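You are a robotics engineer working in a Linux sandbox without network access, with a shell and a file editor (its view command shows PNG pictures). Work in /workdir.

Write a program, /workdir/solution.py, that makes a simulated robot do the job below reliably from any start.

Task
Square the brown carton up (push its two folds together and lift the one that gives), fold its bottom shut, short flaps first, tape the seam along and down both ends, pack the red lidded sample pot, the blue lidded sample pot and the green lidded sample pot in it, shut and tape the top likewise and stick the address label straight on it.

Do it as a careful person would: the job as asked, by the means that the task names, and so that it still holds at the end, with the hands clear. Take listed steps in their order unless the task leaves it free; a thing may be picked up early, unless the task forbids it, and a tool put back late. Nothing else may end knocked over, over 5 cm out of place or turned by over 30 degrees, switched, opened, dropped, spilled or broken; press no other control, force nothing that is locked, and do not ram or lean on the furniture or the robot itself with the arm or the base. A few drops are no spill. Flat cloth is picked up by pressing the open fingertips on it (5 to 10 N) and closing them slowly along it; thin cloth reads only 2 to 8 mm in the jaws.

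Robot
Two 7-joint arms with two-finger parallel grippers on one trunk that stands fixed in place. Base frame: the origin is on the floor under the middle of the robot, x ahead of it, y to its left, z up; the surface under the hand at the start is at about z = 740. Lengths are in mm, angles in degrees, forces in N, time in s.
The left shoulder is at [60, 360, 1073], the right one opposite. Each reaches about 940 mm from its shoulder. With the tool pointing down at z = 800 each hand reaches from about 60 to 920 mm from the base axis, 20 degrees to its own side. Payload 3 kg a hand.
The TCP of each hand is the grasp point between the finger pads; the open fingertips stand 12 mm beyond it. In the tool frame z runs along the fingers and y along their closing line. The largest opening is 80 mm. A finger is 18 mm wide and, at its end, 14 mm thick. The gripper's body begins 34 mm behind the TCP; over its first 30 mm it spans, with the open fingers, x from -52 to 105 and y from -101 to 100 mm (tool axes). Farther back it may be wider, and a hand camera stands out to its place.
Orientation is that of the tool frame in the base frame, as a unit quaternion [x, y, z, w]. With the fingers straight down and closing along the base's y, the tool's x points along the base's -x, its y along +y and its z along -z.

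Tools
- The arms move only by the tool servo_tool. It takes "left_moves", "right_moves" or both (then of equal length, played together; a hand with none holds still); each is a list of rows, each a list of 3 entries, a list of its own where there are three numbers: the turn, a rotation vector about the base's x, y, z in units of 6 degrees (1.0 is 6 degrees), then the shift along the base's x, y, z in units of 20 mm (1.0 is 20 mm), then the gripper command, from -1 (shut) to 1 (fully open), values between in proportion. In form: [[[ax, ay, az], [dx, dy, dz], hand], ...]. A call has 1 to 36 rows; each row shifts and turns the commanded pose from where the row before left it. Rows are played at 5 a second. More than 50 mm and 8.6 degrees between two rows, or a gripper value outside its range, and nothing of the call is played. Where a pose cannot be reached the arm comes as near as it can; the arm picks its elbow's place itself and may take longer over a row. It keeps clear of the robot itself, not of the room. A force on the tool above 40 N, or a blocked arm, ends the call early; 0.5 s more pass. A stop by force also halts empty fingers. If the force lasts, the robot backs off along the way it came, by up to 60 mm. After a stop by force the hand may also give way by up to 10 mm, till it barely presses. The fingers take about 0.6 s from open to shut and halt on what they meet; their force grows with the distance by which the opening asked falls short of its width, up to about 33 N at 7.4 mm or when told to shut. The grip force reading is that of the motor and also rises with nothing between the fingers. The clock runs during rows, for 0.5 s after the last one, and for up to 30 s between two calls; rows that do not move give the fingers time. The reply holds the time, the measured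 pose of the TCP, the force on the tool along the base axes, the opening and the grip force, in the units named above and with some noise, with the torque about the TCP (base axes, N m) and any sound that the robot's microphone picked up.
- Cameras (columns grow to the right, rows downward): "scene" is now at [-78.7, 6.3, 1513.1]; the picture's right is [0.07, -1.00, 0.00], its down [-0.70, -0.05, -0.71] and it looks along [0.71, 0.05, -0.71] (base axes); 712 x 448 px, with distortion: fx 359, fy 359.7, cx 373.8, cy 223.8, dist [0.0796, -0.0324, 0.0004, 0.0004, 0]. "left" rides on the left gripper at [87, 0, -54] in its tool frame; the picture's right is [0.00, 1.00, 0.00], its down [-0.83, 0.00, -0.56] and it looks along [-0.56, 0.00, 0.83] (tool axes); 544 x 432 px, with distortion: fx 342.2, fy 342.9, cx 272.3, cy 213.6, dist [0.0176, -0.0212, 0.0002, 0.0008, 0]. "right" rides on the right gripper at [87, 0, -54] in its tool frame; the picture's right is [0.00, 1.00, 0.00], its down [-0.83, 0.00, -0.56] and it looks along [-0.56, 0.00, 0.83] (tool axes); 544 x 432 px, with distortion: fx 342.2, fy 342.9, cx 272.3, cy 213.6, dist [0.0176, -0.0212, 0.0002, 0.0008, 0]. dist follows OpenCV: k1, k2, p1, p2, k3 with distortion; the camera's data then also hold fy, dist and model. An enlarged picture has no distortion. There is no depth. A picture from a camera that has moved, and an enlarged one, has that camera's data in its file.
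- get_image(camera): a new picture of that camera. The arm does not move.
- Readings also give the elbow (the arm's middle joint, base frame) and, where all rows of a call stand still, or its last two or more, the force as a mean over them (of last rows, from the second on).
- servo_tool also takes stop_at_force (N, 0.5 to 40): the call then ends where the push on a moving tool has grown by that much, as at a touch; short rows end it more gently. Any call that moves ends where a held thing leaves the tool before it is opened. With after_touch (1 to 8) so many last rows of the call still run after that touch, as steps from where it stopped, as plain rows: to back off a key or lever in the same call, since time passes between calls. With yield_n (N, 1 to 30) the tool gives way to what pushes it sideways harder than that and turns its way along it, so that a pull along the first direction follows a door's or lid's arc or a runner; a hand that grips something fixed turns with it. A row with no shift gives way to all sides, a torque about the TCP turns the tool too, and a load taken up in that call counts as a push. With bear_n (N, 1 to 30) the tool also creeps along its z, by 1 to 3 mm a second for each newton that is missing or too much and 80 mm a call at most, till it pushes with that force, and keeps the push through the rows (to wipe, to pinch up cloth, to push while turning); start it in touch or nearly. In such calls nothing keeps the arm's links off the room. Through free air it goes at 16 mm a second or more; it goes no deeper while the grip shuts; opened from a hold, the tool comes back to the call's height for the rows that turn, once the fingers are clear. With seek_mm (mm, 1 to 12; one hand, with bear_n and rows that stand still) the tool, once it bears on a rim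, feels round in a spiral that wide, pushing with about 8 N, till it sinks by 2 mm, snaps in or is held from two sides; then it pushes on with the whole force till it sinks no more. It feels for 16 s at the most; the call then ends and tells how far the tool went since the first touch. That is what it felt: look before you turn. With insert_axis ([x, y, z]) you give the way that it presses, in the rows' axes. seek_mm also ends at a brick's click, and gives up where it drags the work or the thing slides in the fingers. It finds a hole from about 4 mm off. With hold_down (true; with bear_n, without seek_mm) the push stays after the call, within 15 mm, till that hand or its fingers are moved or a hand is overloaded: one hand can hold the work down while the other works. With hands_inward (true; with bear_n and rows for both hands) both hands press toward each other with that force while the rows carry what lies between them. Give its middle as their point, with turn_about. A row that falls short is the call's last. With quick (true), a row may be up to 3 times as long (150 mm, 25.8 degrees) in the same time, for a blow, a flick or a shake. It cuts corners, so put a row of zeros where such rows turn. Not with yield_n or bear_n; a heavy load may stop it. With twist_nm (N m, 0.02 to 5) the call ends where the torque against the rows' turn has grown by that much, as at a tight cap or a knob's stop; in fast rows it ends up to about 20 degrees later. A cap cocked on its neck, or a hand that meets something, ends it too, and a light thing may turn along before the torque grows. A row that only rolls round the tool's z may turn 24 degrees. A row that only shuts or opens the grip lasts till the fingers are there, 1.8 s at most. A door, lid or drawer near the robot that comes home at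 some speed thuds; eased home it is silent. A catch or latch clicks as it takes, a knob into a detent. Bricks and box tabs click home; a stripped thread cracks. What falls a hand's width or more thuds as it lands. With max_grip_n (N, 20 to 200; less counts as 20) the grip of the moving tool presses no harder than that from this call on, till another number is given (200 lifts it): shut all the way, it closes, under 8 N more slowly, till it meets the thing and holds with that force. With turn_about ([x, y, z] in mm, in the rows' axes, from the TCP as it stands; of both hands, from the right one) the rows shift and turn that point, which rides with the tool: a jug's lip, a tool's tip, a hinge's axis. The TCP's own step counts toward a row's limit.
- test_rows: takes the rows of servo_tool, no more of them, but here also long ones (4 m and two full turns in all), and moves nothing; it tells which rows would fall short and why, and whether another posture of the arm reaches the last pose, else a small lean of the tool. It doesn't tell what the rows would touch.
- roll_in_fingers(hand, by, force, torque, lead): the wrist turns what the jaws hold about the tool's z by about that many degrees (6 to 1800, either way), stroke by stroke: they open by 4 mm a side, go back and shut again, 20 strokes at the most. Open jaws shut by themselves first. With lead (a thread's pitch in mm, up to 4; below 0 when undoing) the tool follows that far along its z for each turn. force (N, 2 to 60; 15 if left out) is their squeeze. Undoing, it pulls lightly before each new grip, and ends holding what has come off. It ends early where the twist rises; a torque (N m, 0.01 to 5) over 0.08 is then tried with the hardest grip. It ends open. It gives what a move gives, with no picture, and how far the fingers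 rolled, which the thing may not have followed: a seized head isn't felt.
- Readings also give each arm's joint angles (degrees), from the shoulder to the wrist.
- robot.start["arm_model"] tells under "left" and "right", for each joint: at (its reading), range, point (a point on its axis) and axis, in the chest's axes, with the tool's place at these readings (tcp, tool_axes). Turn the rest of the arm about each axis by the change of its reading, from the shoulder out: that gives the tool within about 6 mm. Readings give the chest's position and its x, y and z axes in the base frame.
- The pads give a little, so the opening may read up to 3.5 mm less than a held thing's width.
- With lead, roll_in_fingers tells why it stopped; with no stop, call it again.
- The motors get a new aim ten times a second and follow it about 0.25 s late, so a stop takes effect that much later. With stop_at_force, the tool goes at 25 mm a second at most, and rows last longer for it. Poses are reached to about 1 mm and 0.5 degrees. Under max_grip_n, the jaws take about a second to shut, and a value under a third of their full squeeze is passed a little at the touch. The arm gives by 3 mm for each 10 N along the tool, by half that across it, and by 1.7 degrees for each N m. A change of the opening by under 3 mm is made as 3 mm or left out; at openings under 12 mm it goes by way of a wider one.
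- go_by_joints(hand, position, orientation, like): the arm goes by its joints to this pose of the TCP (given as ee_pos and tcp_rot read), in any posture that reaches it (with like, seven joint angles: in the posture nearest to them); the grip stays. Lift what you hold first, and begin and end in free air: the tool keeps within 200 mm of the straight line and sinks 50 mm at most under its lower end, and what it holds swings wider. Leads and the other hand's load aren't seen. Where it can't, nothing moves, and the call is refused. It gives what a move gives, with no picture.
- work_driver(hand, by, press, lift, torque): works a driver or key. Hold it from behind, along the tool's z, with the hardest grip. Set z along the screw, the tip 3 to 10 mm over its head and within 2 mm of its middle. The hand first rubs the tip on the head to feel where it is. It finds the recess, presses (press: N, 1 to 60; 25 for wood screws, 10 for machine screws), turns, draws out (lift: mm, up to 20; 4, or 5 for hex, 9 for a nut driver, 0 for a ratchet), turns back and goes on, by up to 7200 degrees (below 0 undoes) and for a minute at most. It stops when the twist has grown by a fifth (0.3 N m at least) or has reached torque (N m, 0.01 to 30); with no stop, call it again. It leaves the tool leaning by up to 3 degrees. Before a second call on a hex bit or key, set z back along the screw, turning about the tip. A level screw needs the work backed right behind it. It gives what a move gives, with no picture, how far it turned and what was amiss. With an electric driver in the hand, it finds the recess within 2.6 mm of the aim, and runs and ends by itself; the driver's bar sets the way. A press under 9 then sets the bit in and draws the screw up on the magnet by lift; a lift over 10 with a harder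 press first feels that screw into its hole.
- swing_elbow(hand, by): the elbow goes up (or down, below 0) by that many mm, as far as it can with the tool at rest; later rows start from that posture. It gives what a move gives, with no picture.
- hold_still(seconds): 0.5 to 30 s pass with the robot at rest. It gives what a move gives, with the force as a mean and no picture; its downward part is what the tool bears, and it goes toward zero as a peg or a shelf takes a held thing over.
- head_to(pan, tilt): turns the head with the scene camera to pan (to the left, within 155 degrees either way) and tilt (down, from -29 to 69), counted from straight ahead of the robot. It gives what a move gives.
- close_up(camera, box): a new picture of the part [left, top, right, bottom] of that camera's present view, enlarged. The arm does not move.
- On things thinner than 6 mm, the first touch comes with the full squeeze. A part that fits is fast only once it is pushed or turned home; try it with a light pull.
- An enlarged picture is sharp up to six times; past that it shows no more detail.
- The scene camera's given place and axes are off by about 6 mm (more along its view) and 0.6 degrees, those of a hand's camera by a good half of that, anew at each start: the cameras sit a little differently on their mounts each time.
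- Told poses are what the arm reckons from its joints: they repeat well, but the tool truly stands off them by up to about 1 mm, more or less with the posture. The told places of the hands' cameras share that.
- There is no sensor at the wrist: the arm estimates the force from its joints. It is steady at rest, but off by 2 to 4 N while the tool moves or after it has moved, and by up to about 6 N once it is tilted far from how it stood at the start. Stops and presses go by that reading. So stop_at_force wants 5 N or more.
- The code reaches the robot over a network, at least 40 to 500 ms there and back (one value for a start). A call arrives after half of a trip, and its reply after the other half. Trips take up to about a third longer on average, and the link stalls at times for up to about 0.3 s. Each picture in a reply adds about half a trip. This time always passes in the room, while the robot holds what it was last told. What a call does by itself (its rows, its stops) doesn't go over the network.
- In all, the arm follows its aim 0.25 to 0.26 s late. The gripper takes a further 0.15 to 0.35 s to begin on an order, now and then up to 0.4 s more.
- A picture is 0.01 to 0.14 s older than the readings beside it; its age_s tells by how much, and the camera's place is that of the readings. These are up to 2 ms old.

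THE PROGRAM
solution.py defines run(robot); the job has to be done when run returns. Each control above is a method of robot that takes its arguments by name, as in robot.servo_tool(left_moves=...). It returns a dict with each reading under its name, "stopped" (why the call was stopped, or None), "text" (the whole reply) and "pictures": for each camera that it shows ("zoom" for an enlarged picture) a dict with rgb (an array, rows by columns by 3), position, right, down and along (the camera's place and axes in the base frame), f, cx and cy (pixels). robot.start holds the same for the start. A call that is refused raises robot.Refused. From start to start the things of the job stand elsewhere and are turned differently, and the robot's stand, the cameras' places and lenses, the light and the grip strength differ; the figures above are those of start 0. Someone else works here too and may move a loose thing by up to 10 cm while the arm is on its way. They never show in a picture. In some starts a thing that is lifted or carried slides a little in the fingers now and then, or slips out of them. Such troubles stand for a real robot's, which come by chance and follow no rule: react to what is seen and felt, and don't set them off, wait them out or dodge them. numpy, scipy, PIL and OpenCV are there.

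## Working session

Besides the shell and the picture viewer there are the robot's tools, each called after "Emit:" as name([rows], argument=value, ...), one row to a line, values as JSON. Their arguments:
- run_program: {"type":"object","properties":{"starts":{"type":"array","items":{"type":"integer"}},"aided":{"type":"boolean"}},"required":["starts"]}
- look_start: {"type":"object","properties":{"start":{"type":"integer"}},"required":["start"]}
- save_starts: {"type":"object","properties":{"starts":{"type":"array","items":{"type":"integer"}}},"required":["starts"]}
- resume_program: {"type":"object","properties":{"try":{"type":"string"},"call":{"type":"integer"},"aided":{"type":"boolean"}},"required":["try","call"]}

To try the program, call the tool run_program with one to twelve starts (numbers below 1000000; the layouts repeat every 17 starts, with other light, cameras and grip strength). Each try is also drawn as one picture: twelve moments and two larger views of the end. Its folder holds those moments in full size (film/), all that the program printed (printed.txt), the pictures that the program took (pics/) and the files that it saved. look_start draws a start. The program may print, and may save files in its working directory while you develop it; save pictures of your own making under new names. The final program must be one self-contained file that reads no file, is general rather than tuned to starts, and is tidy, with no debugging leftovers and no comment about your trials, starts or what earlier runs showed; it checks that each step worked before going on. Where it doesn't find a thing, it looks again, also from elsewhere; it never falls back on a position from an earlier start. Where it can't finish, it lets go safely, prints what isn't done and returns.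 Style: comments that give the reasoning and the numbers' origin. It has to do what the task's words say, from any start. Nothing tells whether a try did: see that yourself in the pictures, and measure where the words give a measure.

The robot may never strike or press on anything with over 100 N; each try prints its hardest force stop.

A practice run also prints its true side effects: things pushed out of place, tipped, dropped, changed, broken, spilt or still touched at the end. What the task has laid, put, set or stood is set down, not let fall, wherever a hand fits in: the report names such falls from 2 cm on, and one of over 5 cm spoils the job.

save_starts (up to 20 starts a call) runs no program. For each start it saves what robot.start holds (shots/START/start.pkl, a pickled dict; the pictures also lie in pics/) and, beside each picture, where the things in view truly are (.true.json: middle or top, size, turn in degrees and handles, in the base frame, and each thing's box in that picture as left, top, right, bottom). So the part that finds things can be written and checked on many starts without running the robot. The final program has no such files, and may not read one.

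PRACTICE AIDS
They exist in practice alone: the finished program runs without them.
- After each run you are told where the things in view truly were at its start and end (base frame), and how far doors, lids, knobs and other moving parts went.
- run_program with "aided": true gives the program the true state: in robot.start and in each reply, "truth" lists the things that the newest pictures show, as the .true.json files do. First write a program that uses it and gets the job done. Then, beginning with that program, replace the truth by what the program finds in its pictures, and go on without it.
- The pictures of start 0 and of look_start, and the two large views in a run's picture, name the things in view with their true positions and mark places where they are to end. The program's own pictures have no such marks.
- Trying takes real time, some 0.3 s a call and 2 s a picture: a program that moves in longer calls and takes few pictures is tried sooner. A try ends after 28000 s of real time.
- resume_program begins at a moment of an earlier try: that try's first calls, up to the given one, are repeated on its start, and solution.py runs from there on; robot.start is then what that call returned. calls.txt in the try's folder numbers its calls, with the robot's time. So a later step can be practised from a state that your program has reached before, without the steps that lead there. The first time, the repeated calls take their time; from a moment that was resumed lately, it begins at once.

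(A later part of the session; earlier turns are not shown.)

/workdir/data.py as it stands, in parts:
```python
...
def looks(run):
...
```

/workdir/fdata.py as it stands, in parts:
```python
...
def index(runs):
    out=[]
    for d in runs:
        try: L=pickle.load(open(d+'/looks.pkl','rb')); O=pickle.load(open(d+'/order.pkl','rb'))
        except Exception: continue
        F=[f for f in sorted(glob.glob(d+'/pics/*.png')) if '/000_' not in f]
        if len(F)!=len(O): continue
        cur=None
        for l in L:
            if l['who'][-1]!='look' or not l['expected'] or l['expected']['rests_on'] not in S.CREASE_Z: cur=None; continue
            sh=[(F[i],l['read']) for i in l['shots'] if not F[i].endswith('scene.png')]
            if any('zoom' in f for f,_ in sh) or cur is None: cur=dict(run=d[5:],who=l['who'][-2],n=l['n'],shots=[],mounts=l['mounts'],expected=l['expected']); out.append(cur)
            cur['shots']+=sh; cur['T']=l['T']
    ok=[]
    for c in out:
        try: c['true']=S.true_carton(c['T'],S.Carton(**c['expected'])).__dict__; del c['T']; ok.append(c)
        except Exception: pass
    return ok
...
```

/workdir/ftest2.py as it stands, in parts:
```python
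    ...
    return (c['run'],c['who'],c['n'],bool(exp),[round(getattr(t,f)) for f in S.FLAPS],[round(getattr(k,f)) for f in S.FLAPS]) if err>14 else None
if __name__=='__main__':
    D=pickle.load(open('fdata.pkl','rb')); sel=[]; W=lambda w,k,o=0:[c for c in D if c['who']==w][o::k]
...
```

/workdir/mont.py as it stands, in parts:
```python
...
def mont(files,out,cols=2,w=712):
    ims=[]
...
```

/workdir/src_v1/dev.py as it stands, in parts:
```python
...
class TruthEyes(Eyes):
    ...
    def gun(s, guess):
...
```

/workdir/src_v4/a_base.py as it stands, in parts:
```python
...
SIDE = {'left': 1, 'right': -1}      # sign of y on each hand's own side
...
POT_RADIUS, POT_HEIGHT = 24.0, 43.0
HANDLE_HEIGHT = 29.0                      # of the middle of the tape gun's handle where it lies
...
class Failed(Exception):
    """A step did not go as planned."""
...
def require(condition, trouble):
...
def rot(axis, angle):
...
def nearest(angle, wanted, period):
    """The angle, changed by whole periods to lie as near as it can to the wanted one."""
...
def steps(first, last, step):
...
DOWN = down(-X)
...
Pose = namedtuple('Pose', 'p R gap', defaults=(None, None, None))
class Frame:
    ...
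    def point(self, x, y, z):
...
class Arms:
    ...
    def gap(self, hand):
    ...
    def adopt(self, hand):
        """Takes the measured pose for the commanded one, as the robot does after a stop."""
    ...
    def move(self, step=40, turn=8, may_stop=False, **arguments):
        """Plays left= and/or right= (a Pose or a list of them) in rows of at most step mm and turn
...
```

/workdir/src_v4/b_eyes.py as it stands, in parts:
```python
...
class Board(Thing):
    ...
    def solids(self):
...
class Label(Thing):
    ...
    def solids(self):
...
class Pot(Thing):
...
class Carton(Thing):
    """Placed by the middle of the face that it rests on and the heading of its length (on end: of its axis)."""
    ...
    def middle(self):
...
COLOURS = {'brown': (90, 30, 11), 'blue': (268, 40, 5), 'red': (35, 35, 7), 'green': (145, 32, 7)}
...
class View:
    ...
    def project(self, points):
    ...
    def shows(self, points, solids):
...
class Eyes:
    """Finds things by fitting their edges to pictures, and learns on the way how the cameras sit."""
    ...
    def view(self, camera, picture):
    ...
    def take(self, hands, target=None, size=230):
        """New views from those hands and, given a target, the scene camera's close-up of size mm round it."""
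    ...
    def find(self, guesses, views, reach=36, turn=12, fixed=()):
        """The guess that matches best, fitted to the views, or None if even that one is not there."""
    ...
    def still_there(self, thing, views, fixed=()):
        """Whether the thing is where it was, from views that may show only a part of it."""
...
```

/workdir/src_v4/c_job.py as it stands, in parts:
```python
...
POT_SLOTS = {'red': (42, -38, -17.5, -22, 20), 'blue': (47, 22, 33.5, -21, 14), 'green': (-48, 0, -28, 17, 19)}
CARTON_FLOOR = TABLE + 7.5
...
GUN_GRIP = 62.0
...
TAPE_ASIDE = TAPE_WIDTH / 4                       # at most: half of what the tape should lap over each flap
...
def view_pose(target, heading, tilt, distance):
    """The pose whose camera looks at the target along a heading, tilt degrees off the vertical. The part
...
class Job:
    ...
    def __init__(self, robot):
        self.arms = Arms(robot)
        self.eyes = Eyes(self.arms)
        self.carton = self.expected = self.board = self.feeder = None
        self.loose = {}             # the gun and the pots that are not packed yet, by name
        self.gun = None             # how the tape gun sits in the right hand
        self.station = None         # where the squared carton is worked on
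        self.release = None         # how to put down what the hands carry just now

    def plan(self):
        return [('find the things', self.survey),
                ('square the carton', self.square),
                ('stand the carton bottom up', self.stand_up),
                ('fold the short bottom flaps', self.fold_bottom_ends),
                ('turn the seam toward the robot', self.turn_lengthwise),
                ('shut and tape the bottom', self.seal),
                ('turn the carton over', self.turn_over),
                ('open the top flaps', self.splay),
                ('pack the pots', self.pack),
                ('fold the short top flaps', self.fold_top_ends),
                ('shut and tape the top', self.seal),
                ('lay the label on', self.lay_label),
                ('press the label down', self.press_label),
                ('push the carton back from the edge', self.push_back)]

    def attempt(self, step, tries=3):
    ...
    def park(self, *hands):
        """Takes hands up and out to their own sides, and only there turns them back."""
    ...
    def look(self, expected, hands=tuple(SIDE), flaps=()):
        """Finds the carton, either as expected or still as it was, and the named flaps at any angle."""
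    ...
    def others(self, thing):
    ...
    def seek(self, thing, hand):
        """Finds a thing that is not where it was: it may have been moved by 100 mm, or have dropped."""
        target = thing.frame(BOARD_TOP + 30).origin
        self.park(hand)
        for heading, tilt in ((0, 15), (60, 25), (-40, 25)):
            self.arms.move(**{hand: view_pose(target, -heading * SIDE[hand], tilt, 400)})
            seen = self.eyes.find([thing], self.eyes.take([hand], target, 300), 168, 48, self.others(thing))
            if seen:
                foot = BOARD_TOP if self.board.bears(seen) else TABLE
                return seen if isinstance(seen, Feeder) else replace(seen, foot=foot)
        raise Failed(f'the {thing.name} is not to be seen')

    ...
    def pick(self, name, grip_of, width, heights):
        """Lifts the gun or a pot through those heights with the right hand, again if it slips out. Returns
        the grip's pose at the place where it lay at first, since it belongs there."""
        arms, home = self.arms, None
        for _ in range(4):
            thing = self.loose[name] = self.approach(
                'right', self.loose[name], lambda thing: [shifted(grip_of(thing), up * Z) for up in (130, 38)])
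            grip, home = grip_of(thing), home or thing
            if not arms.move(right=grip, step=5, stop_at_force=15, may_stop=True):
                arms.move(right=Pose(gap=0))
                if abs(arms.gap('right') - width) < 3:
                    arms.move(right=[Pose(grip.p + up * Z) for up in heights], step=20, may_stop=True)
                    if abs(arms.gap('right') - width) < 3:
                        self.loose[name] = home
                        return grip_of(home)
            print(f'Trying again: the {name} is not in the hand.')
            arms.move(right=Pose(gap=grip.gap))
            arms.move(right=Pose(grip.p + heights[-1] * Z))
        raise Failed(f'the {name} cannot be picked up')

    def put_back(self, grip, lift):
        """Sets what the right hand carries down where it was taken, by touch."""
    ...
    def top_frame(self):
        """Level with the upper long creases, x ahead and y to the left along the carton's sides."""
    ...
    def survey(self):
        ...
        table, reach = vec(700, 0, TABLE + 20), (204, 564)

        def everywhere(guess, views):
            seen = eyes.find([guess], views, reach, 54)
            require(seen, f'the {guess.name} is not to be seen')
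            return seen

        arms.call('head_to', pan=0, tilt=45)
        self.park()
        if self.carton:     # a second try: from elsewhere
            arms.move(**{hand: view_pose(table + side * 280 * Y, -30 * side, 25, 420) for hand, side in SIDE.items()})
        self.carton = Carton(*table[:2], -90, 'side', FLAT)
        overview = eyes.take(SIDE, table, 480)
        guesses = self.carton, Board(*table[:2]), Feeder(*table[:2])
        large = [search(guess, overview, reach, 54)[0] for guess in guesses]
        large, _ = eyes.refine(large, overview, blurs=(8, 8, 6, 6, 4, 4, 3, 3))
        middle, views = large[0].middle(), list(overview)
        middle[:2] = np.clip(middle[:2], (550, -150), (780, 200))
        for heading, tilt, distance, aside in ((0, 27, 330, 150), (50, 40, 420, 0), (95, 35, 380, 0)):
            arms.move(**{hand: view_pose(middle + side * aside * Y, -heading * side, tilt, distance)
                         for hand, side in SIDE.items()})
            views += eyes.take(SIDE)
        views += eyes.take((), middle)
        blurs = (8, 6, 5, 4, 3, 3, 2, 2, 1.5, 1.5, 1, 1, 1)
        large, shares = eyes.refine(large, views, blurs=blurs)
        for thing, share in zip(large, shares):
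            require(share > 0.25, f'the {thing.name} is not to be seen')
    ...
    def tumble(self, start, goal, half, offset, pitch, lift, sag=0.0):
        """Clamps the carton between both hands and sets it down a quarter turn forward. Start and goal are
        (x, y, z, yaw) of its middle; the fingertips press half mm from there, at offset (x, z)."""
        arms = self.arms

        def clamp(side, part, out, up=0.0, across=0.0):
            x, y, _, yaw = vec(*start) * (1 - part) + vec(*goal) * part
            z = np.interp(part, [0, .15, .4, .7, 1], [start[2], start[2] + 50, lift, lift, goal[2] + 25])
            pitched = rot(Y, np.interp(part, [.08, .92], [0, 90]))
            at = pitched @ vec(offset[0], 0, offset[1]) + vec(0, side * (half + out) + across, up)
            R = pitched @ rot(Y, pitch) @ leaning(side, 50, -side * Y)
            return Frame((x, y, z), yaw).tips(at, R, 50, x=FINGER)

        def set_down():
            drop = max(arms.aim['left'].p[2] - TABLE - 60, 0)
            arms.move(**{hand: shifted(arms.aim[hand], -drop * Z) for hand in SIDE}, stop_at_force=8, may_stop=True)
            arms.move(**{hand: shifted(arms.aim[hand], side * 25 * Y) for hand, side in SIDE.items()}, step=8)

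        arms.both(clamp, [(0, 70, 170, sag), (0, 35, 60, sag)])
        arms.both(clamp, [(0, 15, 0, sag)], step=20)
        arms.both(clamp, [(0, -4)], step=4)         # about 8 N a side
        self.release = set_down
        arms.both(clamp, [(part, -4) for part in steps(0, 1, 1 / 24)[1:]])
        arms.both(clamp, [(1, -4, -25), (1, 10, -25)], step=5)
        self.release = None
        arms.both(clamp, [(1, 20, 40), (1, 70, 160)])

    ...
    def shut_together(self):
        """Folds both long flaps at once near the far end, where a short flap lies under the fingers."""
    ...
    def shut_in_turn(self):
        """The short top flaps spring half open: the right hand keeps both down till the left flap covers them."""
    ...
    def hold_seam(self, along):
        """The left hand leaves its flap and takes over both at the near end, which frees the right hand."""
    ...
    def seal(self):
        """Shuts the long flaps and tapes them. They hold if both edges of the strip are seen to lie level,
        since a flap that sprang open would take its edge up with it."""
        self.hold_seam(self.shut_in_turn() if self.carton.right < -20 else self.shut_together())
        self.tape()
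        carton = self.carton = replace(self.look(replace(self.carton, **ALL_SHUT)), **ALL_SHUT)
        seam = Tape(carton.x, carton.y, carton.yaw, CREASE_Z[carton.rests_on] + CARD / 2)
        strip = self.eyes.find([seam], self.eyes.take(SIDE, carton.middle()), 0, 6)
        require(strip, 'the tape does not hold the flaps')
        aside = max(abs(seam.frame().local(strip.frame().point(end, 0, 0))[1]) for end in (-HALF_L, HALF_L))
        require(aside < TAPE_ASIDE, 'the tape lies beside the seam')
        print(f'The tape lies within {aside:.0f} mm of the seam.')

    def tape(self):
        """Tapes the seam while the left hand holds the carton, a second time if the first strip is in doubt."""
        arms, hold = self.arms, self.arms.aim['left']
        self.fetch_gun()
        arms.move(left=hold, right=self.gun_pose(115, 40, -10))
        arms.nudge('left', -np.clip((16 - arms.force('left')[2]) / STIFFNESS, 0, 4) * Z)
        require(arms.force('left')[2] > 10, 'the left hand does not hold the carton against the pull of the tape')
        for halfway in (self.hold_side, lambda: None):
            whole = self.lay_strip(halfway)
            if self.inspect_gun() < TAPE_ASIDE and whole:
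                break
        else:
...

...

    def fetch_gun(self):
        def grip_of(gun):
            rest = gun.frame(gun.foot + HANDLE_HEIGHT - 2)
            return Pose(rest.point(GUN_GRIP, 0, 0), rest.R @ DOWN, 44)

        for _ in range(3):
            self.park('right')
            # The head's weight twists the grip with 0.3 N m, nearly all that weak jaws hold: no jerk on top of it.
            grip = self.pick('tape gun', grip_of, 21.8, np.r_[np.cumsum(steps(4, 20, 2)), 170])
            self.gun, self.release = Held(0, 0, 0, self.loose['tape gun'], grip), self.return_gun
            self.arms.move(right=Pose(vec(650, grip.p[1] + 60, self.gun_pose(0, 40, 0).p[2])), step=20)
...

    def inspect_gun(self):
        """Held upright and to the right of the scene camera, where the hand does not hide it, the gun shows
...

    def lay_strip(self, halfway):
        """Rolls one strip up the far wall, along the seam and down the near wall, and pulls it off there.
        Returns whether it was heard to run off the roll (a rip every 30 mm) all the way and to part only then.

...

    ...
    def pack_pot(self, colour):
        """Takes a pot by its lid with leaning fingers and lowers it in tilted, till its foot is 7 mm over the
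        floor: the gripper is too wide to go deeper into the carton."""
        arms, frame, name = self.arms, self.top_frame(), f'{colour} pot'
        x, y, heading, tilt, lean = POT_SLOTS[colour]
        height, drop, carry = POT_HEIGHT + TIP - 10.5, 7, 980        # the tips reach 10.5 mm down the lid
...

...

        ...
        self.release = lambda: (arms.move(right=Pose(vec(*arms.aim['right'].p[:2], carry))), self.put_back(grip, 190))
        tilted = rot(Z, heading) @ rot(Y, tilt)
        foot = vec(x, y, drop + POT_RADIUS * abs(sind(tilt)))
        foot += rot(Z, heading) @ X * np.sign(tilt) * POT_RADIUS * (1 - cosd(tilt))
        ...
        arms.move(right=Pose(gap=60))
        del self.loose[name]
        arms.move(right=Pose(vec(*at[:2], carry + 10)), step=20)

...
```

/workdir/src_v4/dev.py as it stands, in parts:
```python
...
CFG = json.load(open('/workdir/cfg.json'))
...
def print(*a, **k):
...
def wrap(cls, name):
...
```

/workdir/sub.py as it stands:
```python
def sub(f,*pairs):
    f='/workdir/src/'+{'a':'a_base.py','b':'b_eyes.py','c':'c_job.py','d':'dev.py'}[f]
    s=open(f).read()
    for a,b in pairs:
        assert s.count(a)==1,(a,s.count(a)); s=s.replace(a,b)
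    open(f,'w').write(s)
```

View /workdir/v/m.png

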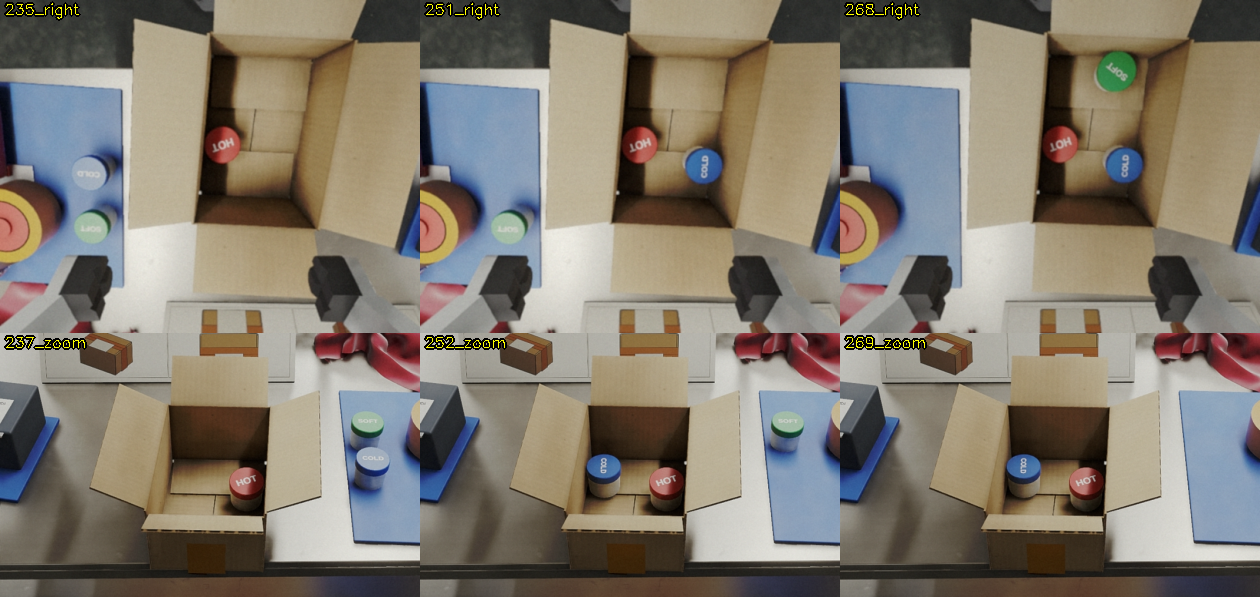

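```bash
cd /workdir && python3 - <<'EOF'
from sub import sub
sub('c',
("""        self.gun = None             # how the tape gun sits in the right hand
""","""        self.homes = {}             # where each of them lay when it was first taken
        self.gun = None             # how the tape gun sits in the right hand
        self.strip_laid = False     # a whole strip lies on the seam and waits to be checked
"""),
("""                ('shut and tape the bottom', self.seal),
""","""                ('shut and tape the bottom', self.seal),
                ('put the tape gun by', self.tidy_gun),
"""),
("""                ('push the carton back from the edge', self.push_back)]
""","""                ('push the carton back from the edge', self.push_back),
                ('leave the tape gun in its place', self.tidy_gun)]
"""),
("""        for heading, tilt in ((0, 15), (60, 25), (-40, 25)):
            self.arms.move(**{hand: view_pose(target, -heading * SIDE[hand], tilt, 400)})
            seen = self.eyes.find([thing], self.eyes.take([hand], target, 300), 168, 48, self.others(thing))
""","""        for heading, tilt, reach, turn in ((0, 15, 168, 48), (60, 25, 168, 48), (-40, 25, 168, 48), (0, 25, 288, 180)):
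            self.arms.move(**{hand: view_pose(target, -heading * SIDE[hand], tilt, 400)})
            views = self.eyes.take([hand], target, reach + 132)
            seen = self.eyes.find([thing], views, reach, turn, self.others(thing))
"""),
("""        arms, home = self.arms, None
""","""        arms = self.arms
"""),
("""            grip, home = grip_of(thing), home or thing
            if not arms.move(right=grip, step=5, stop_at_force=15, may_stop=True):
                arms.move(right=Pose(gap=0))
                if abs(arms.gap('right') - width) < 3:
                    arms.move(right=[Pose(grip.p + up * Z) for up in heights], step=20, may_stop=True)
                    if abs(arms.gap('right') - width) < 3:
                        self.loose[name] = home
                        return grip_of(home)
""","""            grip, home = grip_of(thing), self.homes.setdefault(name, thing)
            stopped = (arms.move(right=grip, step=5, stop_at_force=15, may_stop=True)
                       or arms.move(right=Pose(gap=0), may_stop=True))
            if not stopped and abs(arms.gap('right') - width) < 3:
                arms.move(right=[Pose(grip.p + up * Z) for up in heights], step=20, may_stop=True)
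                if abs(arms.gap('right') - width) < 3:
                    self.loose[name] = home
                    return grip_of(home)
"""),
("""        self.hold_seam(self.shut_in_turn() if self.carton.right < -20 else self.shut_together())
        self.tape()
        carton""","""        if not self.strip_laid:
            self.hold_seam(self.shut_in_turn() if self.carton.right < -20 else self.shut_together())
            self.tape()
        self.strip_laid = False
        carton"""),
("""            whole = self.lay_strip(halfway)
            if self.inspect_gun() < TAPE_ASIDE and whole:
""","""            self.strip_laid = self.lay_strip(halfway)
            if self.inspect_gun() < TAPE_ASIDE and self.strip_laid:
"""),
("""    def fetch_gun(self):
        def grip_of(gun):
            rest = gun.frame(gun.foot + HANDLE_HEIGHT - 2)
            return Pose(rest.point(GUN_GRIP, 0, 0), rest.R @ DOWN, 44)

        for _ in range(3):
            self.park('right')
            # The head's weight twists the grip with 0.3 N m, nearly all that weak jaws hold: no jerk on top of it.
            grip = self.pick('tape gun', grip_of, 21.8, np.r_[np.cumsum(steps(4, 20, 2)), 170])
""","""    def pick_gun(self):
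        def grip_of(gun):
            rest = gun.frame(gun.foot + HANDLE_HEIGHT - 2)
            return Pose(rest.point(GUN_GRIP, 0, 0), rest.R @ DOWN, 44)

        self.park('right')
        # The head's weight twists the grip with 0.3 N m, nearly all that weak jaws hold: no jerk on top of it.
        return self.pick('tape gun', grip_of, 21.8, np.r_[np.cumsum(steps(4, 20, 2)), 170])

    def fetch_gun(self):
        for _ in range(3):
            grip = self.pick_gun()
"""),
("""    def lay_strip(self, halfway):
""","""    def tidy_gun(self):
        \"\"\"The gun lies in its place, unless it has slipped out on its way back there.\"\"\"
        home = self.homes['tape gun']
        self.park()
        if not self.eyes.find([home], self.eyes.take((), home.frame().origin, 260), fixed=self.others(home)):
            self.put_back(self.pick_gun(), 170)
            self.park()

    def lay_strip(self, halfway):
"""),
("""        self.park()
        for colour in POT_SLOTS:
            if f'{colour} pot' in self.loose:
                self.pack_pot(colour)
        self.park('right')
        carton = self.look(self.carton)
        views = self.eyes.take(SIDE)
        for colour in POT_SLOTS:
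            pot = Pot(carton.x, carton.y, colour=colour, foot=CARTON_FLOOR)
            require(self.eyes.find([pot], views, 90, fixed=carton.solids()), f'the {colour} pot is not in the carton')
""","""        \"\"\"A pot that slips out over the carton lands in it, so a second try begins with a look inside.\"\"\"
        inside = self.pots_inside() if 'red pot' in self.homes else []
        self.park()
        for colour in POT_SLOTS:
            if f'{colour} pot' in self.loose and colour not in inside:
                self.pack_pot(colour)
            self.loose.pop(f'{colour} pot', None)
        self.park('right')
        require(len(self.pots_inside()) == len(POT_SLOTS), 'a pot is not in the carton')

    def pots_inside(self):
        \"\"\"The colours of the pots that are seen in the carton.\"\"\"
        carton = self.look(self.carton)
        views = self.eyes.take(SIDE)
        pots = [Pot(carton.x, carton.y, colour=colour, foot=CARTON_FLOOR) for colour in POT_SLOTS]
        return [pot.colour for pot in pots if self.eyes.find([pot], views, 90, fixed=carton.solids())]
"""),
("""        arms, frame, name = self.arms, self.top_frame(), f'{colour} pot'
""","""        arms, name = self.arms, f'{colour} pot'
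"""),
("""        tilted = rot(Z, heading) @ rot(Y, tilt)
""","""        if not self.eyes.still_there(self.carton, self.eyes.take((), self.carton.middle())):
            self.look(self.carton, ['left'])        # the gripper brushes the carton if a pot stands close to it
            self.park('left')
        frame, tilted = self.top_frame(), rot(Z, heading) @ rot(Y, tilt)
"""),
("""        del self.loose[name]
""",""))
EOF
cat > exp.py <<'EOF'
# Opens the fingers on purpose at a chosen row after a pick, once for each thing, as a slip would look.
DROPS = {'red pot': CFG.get('d0'), 'blue pot': CFG.get('d1'), 'green pot': CFG.get('d2'), 'tape gun': CFG.get('d3')}
LEFT = [None]
@wrap(Job, 'pick')
def _(old, s, name, *a):
    g = old(s, name, *a)
    if name != 'tape gun' or not CFG.get('late'): LEFT[0] = DROPS.pop(name, None)
    return g
@wrap(Job, 'lay_strip')
def _(old, s, *a):
    o = old(s, *a)
    if CFG.get('late'): LEFT[0] = DROPS.pop('tape gun', None)
    return o
@wrap(Arms, 'call')
def _(old, s, tool, **k):
    if LEFT[0] is not None and 'right_moves' in k:
        rows, n = k['right_moves'], int(LEFT[0])
        if n < len(rows):
            LEFT[0] = None
            old(s, tool, right_moves=rows[:n] + [[rows[n][0], rows[n][1], 0.6]] + [[[0, 0, 0], [0, 0, 0], 0.6]] * 2 + [[[0, 0, 0], [0, 0, 0], -1]] * 4)
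            s.adopt('right'); raise Failed('let fall')
        LEFT[0] -= len(rows)
    return old(s, tool, **k)
@wrap(Job, 'pots_inside')
def _(old, s):
    o = old(s); print('! inside', o, {n[:4]: (t['centre'], t.get('tilt')) for n, t in s.arms.robot.T.items() if 'pot' in n}); return o
@wrap(Job, 'plan')
def _(old, s):
    p = old(s)
    if CFG.get('oldplan'): del p[6]
    return p
EOF
awk 'length>120' src/c_job.py; ./mk quiet exp=1 oldplan=1 stop=10 tries=5 d0=2 d1=6 d2=12 from 118:36 8
```

```text
resume 118_start36 call 186
```

Emit:
resume_program(try="118_start36", call=186, aided=true)

```text
start 36: the program ran to its end; ended at 639 s after 129 calls; force stops 0; side effects: wc red was dropped, not set down; red lidded sample pot was let fall 19 cm into its place; picture: runs/129_start36/film.png
truly, at the start (base frame, mm): brown carton middle [674.0, 77.0, 742.0], turned -83.0 degrees; red lidded sample pot middle [582.0, -216.0, 770.0], turned -93.0 degrees; brown carton inside top [624.0, 71.0, 813.0], turned -83.0 degrees; blue lidded sample pot middle [662.0, -220.0, 770.0], turned -93.0 degrees; green lidded sample pot middle [741.0, -224.0, 770.0], turned -93.0 degrees; address label middle [712.0, 337.0, 823.0], turned -101.0 degrees; label feeder middle [745.0, 331.0, 785.0], turned -101.0 degrees; label board middle [729.0, 334.0, 744.0], turned -101.0 degrees; brown carton left wall middle [670.0, 107.0, 748.0], turned to 2.0 degrees (shut 90.0, open 0.0); brown carton left bottom flap middle [583.0, 97.0, 748.0], turned to 0.0 degrees (shut 90.0, open 0.0); brown carton left top flap middle [757.0, 118.0, 748.0], turned to 0.0 degrees (shut 90.0, open 0.0); brown carton front bottom flap middle [583.0, 66.0, 742.0], turned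 to 0.0 degrees (shut 90.0, open 0.0); brown carton front top flap middle [764.0, 88.0, 742.0], turned to 0.0 degrees (shut 90.0, open 0.0); brown carton back bottom flap middle [600.0, -73.0, 751.0], turned to 0.0 degrees (shut 90.0, open 0.0); brown carton back wall middle [690.0, -62.0, 751.0], turned to 178.0 degrees (shut 90.0, open 0.0); red tape gun middle [694.0, -347.0, 777.0], turned -3.0 degrees
truly, at the end (base frame, mm): brown carton middle [605.0, -59.0, 797.0], turned 176.0 degrees; red lidded sample pot middle [617.0, 57.0, 767.0], turned 90.0 degrees; brown carton inside top [611.0, 12.0, 748.0], turned 176.0 degrees; blue lidded sample pot middle [661.0, -221.0, 769.0], turned -93.0 degrees; green lidded sample pot middle [740.0, -225.0, 769.0], turned -93.0 degrees; address label middle [712.0, 337.0, 823.0], turned -101.0 degrees; brown carton front top flap middle [603.0, -91.0, 870.0], turned to -62.1 degrees (shut 90.0, open 0.0); brown carton back top flap middle [613.0, 116.0, 870.0], turned to -62.1 degrees (shut 90.0, open 0.0); red tape gun middle [697.0, -349.0, 777.0], turned -3.0 degrees; label feeder middle [745.0, 331.0, 785.0], turned -101.0 degrees; sample board middle [702.0, -308.0, 744.0], turned -93.0 degrees; label board middle [729.0, 334.0, 744.0], turned -101.0 degrees; brown carton back wall middle [610.0, 84.0, 797.0], turned to 92.8 degrees (shut 90.0, open 0.0); brown carton right top flap middle [477.0, 21.0, 870.0], turned to -54.9 degrees (shut 90.0, open 0.0); brown carton left top flap middle [738.0, 4.0, 871.0], turned to -52.7 degrees (shut 90.0, open 0.0)
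truly, parts that move: brown carton left wall turns from 90 (shut) to 0 (open) degrees: 2 at the start, 2 to 87.2 on the way, 87.2 at the end; brown carton left bottom flap turns from 90 (shut) to 0 (open) degrees: 0 at the start, 0 to 89.9 on the way, 89.8 at the end; brown carton left top flap turns from 90 (shut) to 0 (open) degrees: 0 at the start, -52.9 to 0 on the way, -52.7 at the end; brown carton front bottom flap turns from 90 (shut) to 0 (open) degrees: 0 at the start, 0 to 90.2 on the way, 90.2 at the end; brown carton front top flap turns from 90 (shut) to 0 (open) degrees: 0 at the start, -62.1 to 0 on the way, -62.1 at the end; brown carton back bottom flap turns from 90 (shut) to 0 (open) degrees: 0 at the start, 0 to 90.1 on the way, 90.1 at the end; brown carton back wall turns from 90 (shut) to 0 (open) degrees: 178 at the start, 92.8 to 178 on the way, 92.8 at the end; brown carton back top flap turns from 90 (shut) to 0 (open) degrees: -62.6 at the start, -62.6 to -62.1 on the way, -62.1 at the end
Trying again: let fall.
! not found pots_inside red pot [703.1 18.1 0. ] err [ 86.1 -38.9 0. ] <<< q 0.10 best 0.47
! not found pots_inside blue pot [617.9 59.1 0. ] err [-43.1 280.1 0. ] <<< q 0.17 best 0.54
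! not found pots_inside green pot [617.9 59.1 0. ] err [-122.1 284.1 0. ] <<< q 0.17 best 0.54
! inside [] {'red ': ([617.0, 57.0, 767.0], 175), 'blue': ([661.0, -221.0, 769.0], 0), 'gree': ([740.0, -225.0, 769.0], 0)}
Trying again: the red pot is not to be seen.
! inside [] {'red ': ([617.0, 57.0, 767.0], 175), 'blue': ([661.0, -221.0, 769.0], 0), 'gree': ([740.0, -225.0, 769.0], 0)}
Trying again: the red pot is not to be seen.
! inside [] {'red ': ([617.0, 57.0, 767.0], 175), 'blue': ([661.0, -221.0, 769.0], 0), 'gree': ([740.0, -225.0, 769.0], 0)}
Trying again: the red pot is not to be seen.
FAILED 8 (Failed(Failed('the red pot is not to be seen')), [861, 49])
```

```bash
cd /workdir && cp solution_v4.py solution.py && cut -c1-170 runs/129_start36/log.txt | grep -v joints | head -70
```

```text
8 pack the pots [call 186 t405]
   find approach red pot [ 581.7 -216.5 0. ] err [-0.3 -0.5 0. ] q 0.66 best 1.10
   still red pot [ 581.5 -217.1 0. ] err [-0.5 -1.1 0. ] q 0.65 d 0.7
   still bottom [605.8 4.9 -5. 93.6 -50.2 -55. -62.4 -64.7] err [ 0.3 0.4 -0.2 0. 2.7 0.1 0. -2.6] q 0.62 d 0.2
Trying again: let fall.
   look attempt bottom [607.5 13.2 -4.5 92.5 -49.9 -54.5 -62.6 -62.8] err [ 0. 0.6 -0.2 0.1 2.8 0.4 -0.5 -0.7] q 0.49
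   look pots_inside bottom [607.5 13.3 -4.6 92.7 -49.8 -54.6 -62.4 -62.7] err [-0. 0.7 -0.2 0.3 2.9 0.3 -0.3 -0.6] q 0.50
! not found pots_inside red pot [703.1 18.1 0. ] err [ 86.1 -38.9 0. ] <<< q 0.10 best 0.47
! not found pots_inside blue pot [617.9 59.1 0. ] err [-43.1 280.1 0. ] <<< q 0.17 best 0.54
! not found pots_inside green pot [617.9 59.1 0. ] err [-122.1 284.1 0. ] <<< q 0.17 best 0.54
! inside [] {'red ': ([617.0, 57.0, 767.0], 175), 'blue': ([661.0, -221.0, 769.0], 0), 'gree': ([740.0, -225.0, 769.0], 0)}
! not found approach red pot [ 601.7 -181.1 0. ] err [ -15.3 -238.1 0. ] <<< q 0.06 best 0.09
! not found seek red pot [ 739.2 -225.6 0. ] err [ 122.2 -282.6 0. ] <<< q 0.73 best 0.73
! not found seek red pot [ 661.2 -221.1 0. ] err [ 44.2 -278.1 0. ] <<< q 0.70 best 0.68
! not found seek red pot [ 739.2 -225.4 0. ] err [ 122.2 -282.4 0. ] <<< q 0.78 best 0.74
! not found seek red pot [ 737.7 -366.5 0. ] err [ 120.7 -423.5 0. ] <<< q 0.00 best 0.00
Trying again: the red pot is not to be seen.
   look attempt bottom [607.5 13.2 -4.5 92.7 -49.7 -54.5 -62.3 -62.5] err [ 0. 0.6 -0.2 0.3 3. 0.4 -0.2 -0.4] q 0.50
   look pots_inside bottom [607.5 13.1 -4.5 92.7 -49.6 -54.5 -62.3 -62.5] err [ 0. 0.5 -0.2 0.4 3.1 0.4 -0.2 -0.4] q 0.50
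! not found pots_inside red pot [709.8 23.3 0. ] err [ 92.8 -33.7 0. ] <<< q 0.12 best 0.55
! not found pots_inside blue pot [617.7 58.1 0. ] err [-43.3 279.1 0. ] <<< q 0.15 best 0.50
! not found pots_inside green pot [617.7 58.1 0. ] err [-122.3 283.1 0. ] <<< q 0.15 best 0.50
! inside [] {'red ': ([617.0, 57.0, 767.0], 175), 'blue': ([661.0, -221.0, 769.0], 0), 'gree': ([740.0, -225.0, 769.0], 0)}
! not found approach red pot [ 575.9 -226.4 0. ] err [ -41.1 -283.4 0. ] <<< q 0.09 best 0.11
! not found seek red pot [ 739.2 -225.5 0. ] err [ 122.2 -282.5 0. ] <<< q 0.73 best 0.74
! not found seek red pot [ 661.1 -221.2 0. ] err [ 44.1 -278.2 0. ] <<< q 0.70 best 0.69
! not found seek red pot [ 739.2 -225.4 0. ] err [ 122.2 -282.4 0. ] <<< q 0.78 best 0.74
! not found seek red pot [ 660.8 -221. 0. ] err [ 43.8 -278. 0. ] <<< q 0.62 best 0.70
Trying again: the red pot is not to be seen.
   look attempt bottom [607.6 13.1 -4.5 92.7 -49.3 -54.4 -62.4 -62.5] err [ 0.1 0.5 -0.2 0.3 3.4 0.5 -0.3 -0.4] q 0.50
   look pots_inside bottom [607.5 13.1 -4.5 92.7 -49.4 -54.4 -62.4 -62.5] err [ 0. 0.5 -0.2 0.3 3.3 0.5 -0.3 -0.4] q 0.51
! not found pots_inside red pot [709.8 6.4 0. ] err [ 92.8 -50.6 0. ] <<< q 0.12 best 0.56
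! not found pots_inside blue pot [618.3 60.1 0. ] err [-42.7 281.1 0. ] <<< q 0.21 best 0.57
! not found pots_inside green pot [618.3 60.1 0. ] err [-121.7 285.1 0. ] <<< q 0.21 best 0.57
! inside [] {'red ': ([617.0, 57.0, 767.0], 175), 'blue': ([661.0, -221.0, 769.0], 0), 'gree': ([740.0, -225.0, 769.0], 0)}
! not found approach red pot [ 614.8 -228.5 0. ] err [ -2.2 -285.5 0. ] <<< q 0.08 best 0.09
! not found seek red pot [ 661. -221. 0.] err [ 44. -278. 0.] <<< q 0.62 best 0.68
! not found seek red pot [ 661.2 -221.3 0. ] err [ 44.2 -278.3 0. ] <<< q 0.69 best 0.68
! not found seek red pot [ 739.5 -225.3 0. ] err [ 122.5 -282.3 0. ] <<< q 0.76 best 0.74
! not found seek red pot [ 755.7 -354.5 0. ] err [ 138.7 -411.5 0. ] <<< q 0.00 best 0.00
Trying again: the red pot is not to be seen.
   look attempt bottom [607.3 13. -4.5 92.8 -49.4 -54.4 -62.2 -62.4] err [-0.2 0.4 -0.2 0.4 3.3 0.5 -0.1 -0.3] q 0.50
   look pots_inside bottom [607.4 13.1 -4.5 92.7 -49.4 -54.5 -62.3 -62.5] err [-0.1 0.5 -0.2 0.4 3.3 0.4 -0.2 -0.4] q 0.50
! not found pots_inside red pot [703.5 24. 0. ] err [ 86.5 -33. 0. ] <<< q 0.09 best 0.51
! not found pots_inside blue pot [617.6 59.5 0. ] err [-43.4 280.5 0. ] <<< q 0.18 best 0.57
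! not found pots_inside green pot [617.6 59.5 0. ] err [-122.4 284.5 0. ] <<< q 0.18 best 0.57
! inside [] {'red ': ([617.0, 57.0, 767.0], 175), 'blue': ([661.0, -221.0, 769.0], 0), 'gree': ([740.0, -225.0, 769.0], 0)}
! not found approach red pot [ 621.4 -179.1 0. ] err [ 4.4 -236.1 0. ] <<< q 0.05 best 0.08
! not found seek red pot [ 661.1 -221. 0. ] err [ 44.1 -278. 0. ] <<< q 0.63 best 0.68
! not found seek red pot [ 661. -221. 0.] err [ 44. -278. 0.] <<< q 0.68 best 0.68
! not found seek red pot [ 739.2 -225.4 0. ] err [ 122.2 -282.4 0. ] <<< q 0.77 best 0.73
! not found seek red pot [ 737.7 -366.5 0. ] err [ 120.7 -423.5 0. ] <<< q 0.00 best 0.00
FAILED 8 (Failed(Failed('the red pot is not to be seen')), [861, 49])
```

```bash
cd /workdir && ls -t *.py | head -20; cat off.py 2>/dev/null | head -40; python3 - <<'EOF'
import pickle,glob
L=pickle.load(open('runs/129_start36/looks.pkl','rb'))
print([(l['kind'],l['shots']) for l in L][:12])
from mont import mont
f=sorted(glob.glob('runs/129_start36/pics/*.png'))
l=[l for l in L if l['kind']=='pots_inside'][0]
print(f[:4])
mont([f[i] for i in l['shots']],'v/m.png',2,500)
EOF
```

```text
solution.py
exp.py
solution_v4.py
ftest2.py
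e.py
fev3.py
fev2.py
fev.py
ftest.py
fdata.py
solution_v3.py
tapeboth.py
solution_v2.py
tapeneg.py
tapechk.py
flapchk.py
endpics.py
t12.py
t11.py
exp_head.py
[('approach', [0]), ('approach', [1]), ('pack_pot', [2, 3]), ('look', [4, 5, 6]), ('look', [7, 8, 9]), ('pots_inside', [10, 11]), ('approach', [12]), ('seek', [13, 14]), ('seek', [15, 16]), ('seek', [17, 18]), ('seek', [19, 20]), ('look', [21, 22, 23])]
['runs/129_start36/pics/222_zoom.png', 'runs/129_start36/pics/226_right.png', 'runs/129_start36/pics/228_right.png', 'runs/129_start36/pics/232_scene.png']
```

View /workdir/v/m.png

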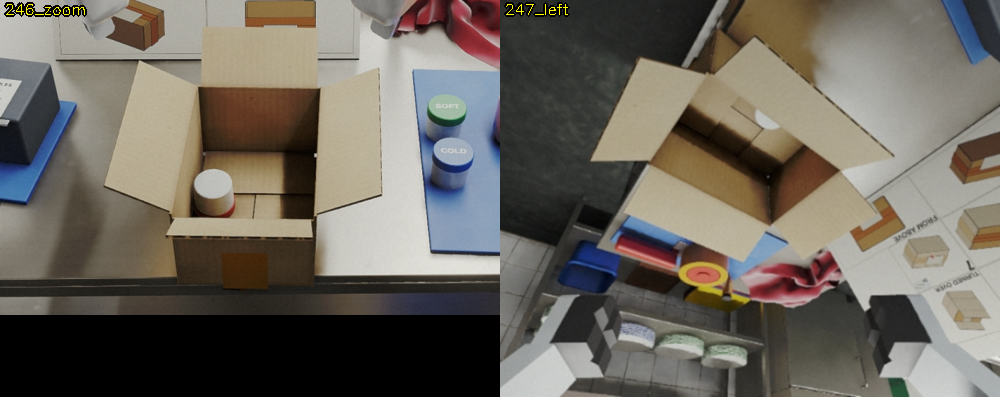

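```bash
cd /workdir && ./mk quiet exp=1 oldplan=1 stop=10 tries=5 d0=5 d1=7 d2=12 from 118:36 8
```

```text
resume 118_start36 call 186
```

Emit:
resume_program(try="118_start36", call=186, aided=true)

```text
start 36: the program ran to its end; ended at 656 s after 121 calls; force stops 0; side effects: wc blue was dropped, not set down; wc red was dropped, not set down; wc green was dropped, not set down; red lidded sample pot was let fall 19 cm into its place; blue lidded sample pot was let fall 19 cm into its place; green lidded sample pot was let fall 15 cm into its place; picture: runs/130_start36/film.png
truly, at the start (base frame, mm): brown carton middle [674.0, 77.0, 742.0], turned -83.0 degrees; red lidded sample pot middle [582.0, -216.0, 770.0], turned -93.0 degrees; brown carton inside top [624.0, 71.0, 813.0], turned -83.0 degrees; blue lidded sample pot middle [662.0, -220.0, 770.0], turned -93.0 degrees; green lidded sample pot middle [741.0, -224.0, 770.0], turned -93.0 degrees; address label middle [712.0, 337.0, 823.0], turned -101.0 degrees; label feeder middle [745.0, 331.0, 785.0], turned -101.0 degrees; label board middle [729.0, 334.0, 744.0], turned -101.0 degrees; brown carton left wall middle [670.0, 107.0, 748.0], turned to 2.0 degrees (shut 90.0, open 0.0); brown carton left bottom flap middle [583.0, 97.0, 748.0], turned to 0.0 degrees (shut 90.0, open 0.0); brown carton left top flap middle [757.0, 118.0, 748.0], turned to 0.0 degrees (shut 90.0, open 0.0); brown carton front bottom flap middle [583.0, 66.0, 742.0], turned to 0.0 degrees (shut 90.0, open 0.0); brown carton front top flap middle [764.0, 88.0, 742.0], turned to 0.0 degrees (shut 90.0, open 0.0); brown carton back bottom flap middle [600.0, -73.0, 751.0], turned to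 0.0 degrees (shut 90.0, open 0.0); brown carton back wall middle [690.0, -62.0, 751.0], turned to 178.0 degrees (shut 90.0, open 0.0); red tape gun middle [694.0, -347.0, 777.0], turned -3.0 degrees
truly, at the end (base frame, mm): brown carton middle [603.0, -68.0, 797.0], turned 175.0 degrees; red lidded sample pot middle [624.0, -35.0, 767.0], turned -112.0 degrees; brown carton inside top [609.0, 4.0, 748.0], turned 175.0 degrees; blue lidded sample pot middle [644.0, 41.0, 769.0], turned -133.0 degrees; green lidded sample pot middle [539.0, 53.0, 776.0], turned -11.0 degrees; address label middle [712.0, 337.0, 823.0], turned -101.0 degrees; brown carton front top flap middle [600.0, -99.0, 870.0], turned to -62.1 degrees (shut 90.0, open 0.0); red tape gun middle [697.0, -349.0, 777.0], turned -3.0 degrees; brown carton back top flap middle [612.0, 107.0, 869.0], turned to -62.5 degrees (shut 90.0, open 0.0); label feeder middle [745.0, 331.0, 785.0], turned -101.0 degrees; sample board middle [702.0, -308.0, 744.0], turned -93.0 degrees; label board middle [729.0, 334.0, 744.0], turned -101.0 degrees; brown carton right top flap middle [475.0, 14.0, 870.0], turned to -55.1 degrees (shut 90.0, open 0.0); brown carton back wall middle [609.0, 76.0, 797.0], turned to 92.8 degrees (shut 90.0, open 0.0); brown carton left top flap middle [736.0, -6.0, 871.0], turned to -52.8 degrees (shut 90.0, open 0.0); brown carton right wall middle [504.0, 13.0, 797.0], turned to 87.2 degrees (shut 90.0, open 0.0)
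truly, parts that move: brown carton left wall turns from 90 (shut) to 0 (open) degrees: 2 at the start, 2 to 87.2 on the way, 87.2 at the end; brown carton left bottom flap turns from 90 (shut) to 0 (open) degrees: 0 at the start, 0 to 89.9 on the way, 89.8 at the end; brown carton left top flap turns from 90 (shut) to 0 (open) degrees: 0 at the start, -52.9 to 0 on the way, -52.8 at the end; brown carton front bottom flap turns from 90 (shut) to 0 (open) degrees: 0 at the start, 0 to 90.2 on the way, 90.2 at the end; brown carton front top flap turns from 90 (shut) to 0 (open) degrees: 0 at the start, -62.1 to 0 on the way, -62.1 at the end; brown carton back bottom flap turns from 90 (shut) to 0 (open) degrees: 0 at the start, 0 to 90.1 on the way, 90.1 at the end; brown carton back wall turns from 90 (shut) to 0 (open) degrees: 178 at the start, 92.8 to 178 on the way, 92.8 at the end; brown carton back top flap turns from 90 (shut) to 0 (open) degrees: -62.6 at the start, -62.6 to -62.5 on the way, -62.5 at the end
!   heard 198 ('pack_pot', 1598)  thud
Trying again: let fall.
! not found pots_inside blue pot [621.7 -33.6 0. ] err [-39.3 187.4 0. ] <<< q 0.40 best 0.69
! not found pots_inside green pot [621.7 -33.6 0. ] err [-118.3 191.4 0. ] <<< q 0.40 best 0.69
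! inside ['red'] {'red ': ([624.0, -35.0, 767.0], 7), 'blue': ([661.0, -221.0, 769.0], 0), 'gree': ([740.0, -225.0, 769.0], 0)}
!   heard 222 ('pack_pot', 1598)  thud
Trying again: let fall.
! not found pots_inside green pot [643.9 40.8 0. ] err [-96.1 265.8 0. ] <<< q 0.61 best 0.70
! inside ['red', 'blue'] {'red ': ([624.0, -35.0, 767.0], 7), 'blue': ([644.0, 41.0, 769.0], 0), 'gree': ([740.0, -225.0, 769.0], 0)}
!   heard 247 ('pack_pot', 1599)  thud
Trying again: let fall.
! inside ['red', 'blue'] {'red ': ([624.0, -35.0, 767.0], 7), 'blue': ([644.0, 41.0, 769.0], 0), 'gree': ([539.0, 53.0, 776.0], 49)}
Trying again: the green pot is not to be seen.
FAILED 8 (Failed(Failed('the green pot is not to be seen')), [861, 49])
```

```bash
cd /workdir && cp solution_v4.py solution.py && grep "find pots_inside\|still bottom" runs/130_start36/log.txt | cut -c1-170
```

```text
   still bottom [605.9 4.9 -5. 93.6 -50.3 -55. -62.6 -64.7] err [ 0.4 0.4 -0.2 0. 2.6 0.1 0. -2.6] q 0.62 d 0.2
   find pots_inside red pot [621.7 -33.6 0. ] err [-2.3 1.4 0. ] q 0.40 best 1.08
   still bottom [605.8 4.3 -5.1 93.5 -50.5 -55.4 -62. -64.8] err [ 0.1 0.3 -0. 0.9 2.3 -0.3 0.5 -2.7] q 0.63 d 0.0
   find pots_inside red pot [621.2 -33.1 0. ] err [-2.8 1.9 0. ] q 0.41 best 0.93
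   find pots_inside blue pot [643.9 40.8 0. ] err [-0.1 -0.2 0. ] q 0.61 best 1.10
   still bottom [605.8 4.4 -5.1 93.6 -51. -55.4 -62. -64.7] err [-0.2 0.4 0. 0.9 1.8 0. 0.5 -2.6] q 0.60 d 0.3
   find pots_inside red pot [621.2 -33.1 0. ] err [-2.8 1.9 0. ] q 0.42 best 1.04
   find pots_inside blue pot [643.8 40.9 0. ] err [-0.2 -0.1 0. ] q 0.63 best 1.10
   find pots_inside red pot [621.3 -33.6 0. ] err [-2.7 1.4 0. ] q 0.42 best 1.01
   find pots_inside blue pot [643.7 40.8 0. ] err [-0.3 -0.2 0. ] q 0.64 best 1.11
```

```bash
cd /workdir && cat e.py | cut -c1-220 | head -30; cat > cev.py <<'EOF'
import pickle,glob,json,sys,numpy as np
from PIL import Image
exec(''.join(open('src/'+f).read() for f in ('a_base.py','b_eyes.py','c_job.py')))
class A(Arms):
    def __init__(s,read): s.read=read
def views_of(d,l,n):
    f=sorted(glob.glob(d+'/pics/*.png')); f=f[len(f)-n:]; out=[]
    for i in l['shots']:
        cam=f[i][:-4].split('_')[-1]
        if cam=='scene': continue
        j=json.load(open(f[i][:-4]+'.json')); j['rgb']=np.array(Image.open(f[i]).convert('RGB'))
        e=Eyes(A(l['read'])); e.mounts[:]=l['mounts']; out.append(e.view('scene' if cam=='zoom' else cam,j))
    return out
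def areas(carton,views):
    fr=carton.frame(CARTON_FLOOR+POT_HEIGHT/2); pts=np.array([fr.point(x,y,0) for x in range(-99,100,3) for y in range(-69,70,3)])
    res={}
    for v in views:
        sh=v.shows(pts,carton.solids()); u,w=(v.project(pts[sh]).T+.5).astype(int)
        L,a,b=v.lab[w,u].T; hue=np.degrees(np.arctan2(b,a)); ch=np.hypot(a,b)
        for c in POT_SLOTS:
            res.setdefault(c,[]).append(int(9*((abs(nearest(hue,COLOURS[c][0],360)-COLOURS[c][0])<(15 if c=='red' else 30))&(ch>14)).sum()))
    return res
if __name__=='__main__':
  for d in sum((sorted(glob.glob('runs/%s_start*'%r)) for r in sys.argv[1:]),[]):
    try: L=pickle.load(open(d+'/looks.pkl','rb')); n=len(pickle.load(open(d+'/order.pkl','rb')))
    except Exception: continue
    for k,l in enumerate(L):
        if l['kind']=='look' and l['stage'] in('open the top flaps','pack the pots') and k+1<len(L) and len(l['shots'])>=3 and (l['stage']!='pack the pots' or L[k+1]['kind'] in('pack','pots_inside')):
            c=Carton(**L[k+1]['carton']); ins=''.join(nm[0] for nm,t in sorted(l['T'].items(),reverse=True) if 'pot' in nm and abs(t['centre'][1]-c.y)<70)
            print(d[5:],l['stage'][:4],ins,' '.join('%s%s'%(a[0],b) for a,b in areas(c,views_of(d,l,n)).items()).replace(', ',','))
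EOF
python3 cev.py 117 118 129 130
```

```text
from sub import sub
sub('c',('''                    self.look(self.expected, flaps=FLAPS)

    def let_go''','''                    self.look(self.expected, flaps=FLAPS * 2)       # twice, as each flap hides parts of the others

    def let_go'''))
117_start32 open  r[0,0,0] b[0,0,0] g[0,0,0]
117_start32 pack rgb r[1575,837,2133] b[225,2187,1818] g[1935,2412,531]
117_start34 open  r[0,0,0] b[0,0,0] g[0,0,0]
117_start34 pack rgb r[1782,576,2259] b[18,2196,1890] g[1782,2367,927]
117_start35 open  r[0,0,0] b[0,0,0] g[0,0,0]
117_start35 pack rgb r[1926,738,2313] b[0,2052,1854] g[1827,2259,567]
117_start39 open  r[0,0,0] b[0,0,0] g[0,0,0]
117_start39 pack rgb r[2088,738,2115] b[9,2016,1845] g[1116,2340,666]
117_start41 open  r[0,0,0] b[0,0,0] g[0,0,0]
117_start41 pack rgb r[1890,630,2115] b[270,2151,1827] g[1737,2340,693]
118_start18 open  r[0,0,0] b[0,0,0] g[0,0,0]
118_start18 pack rgb r[1890,819,2304] b[0,2115,1773] g[1638,2358,675]
118_start29 open  r[0,0,0] b[0,0,0] g[0,0,0]
118_start29 pack rgb r[2034,621,2196] b[0,2169,1917] g[1899,2385,684]
118_start36 open  r[0,0,0] b[0,0,0] g[0,0,0]
118_start36 pack rgb r[2007,864,2187] b[63,2340,1935] g[1521,2376,963]
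118_start37 open  r[0,0,0] b[0,0,0] g[0,0,0]
118_start37 pack rgb r[1926,783,2178] b[0,2178,1773] g[1935,2367,927]
118_start38 open  r[0,0,0] b[0,0,0] g[0,0,0]
118_start38 pack rgb r[2124,630,2016] b[0,2106,1944] g[1791,2322,1035]
129_start36 pack r r[0,342,180] b[0,0,0] g[0,0,0]
129_start36 pack r r[0,333,180] b[0,0,0] g[0,0,0]
129_start36 pack r r[0,351,180] b[0,0,0] g[0,0,0]
129_start36 pack r r[0,324,180] b[0,0,0] g[0,0,0]
130_start36 pack r r[1845,855,2214] b[0,0,0] g[0,0,0]
130_start36 pack rb r[1971,882,2241] b[0,1944,1944] g[0,0,0]
130_start36 pack rgb r[1989,900,2214] b[0,1917,1971] g[666,1314,0]
130_start36 pack rgb r[1953,855,2223] b[0,1953,1944] g[675,1332,0]
```

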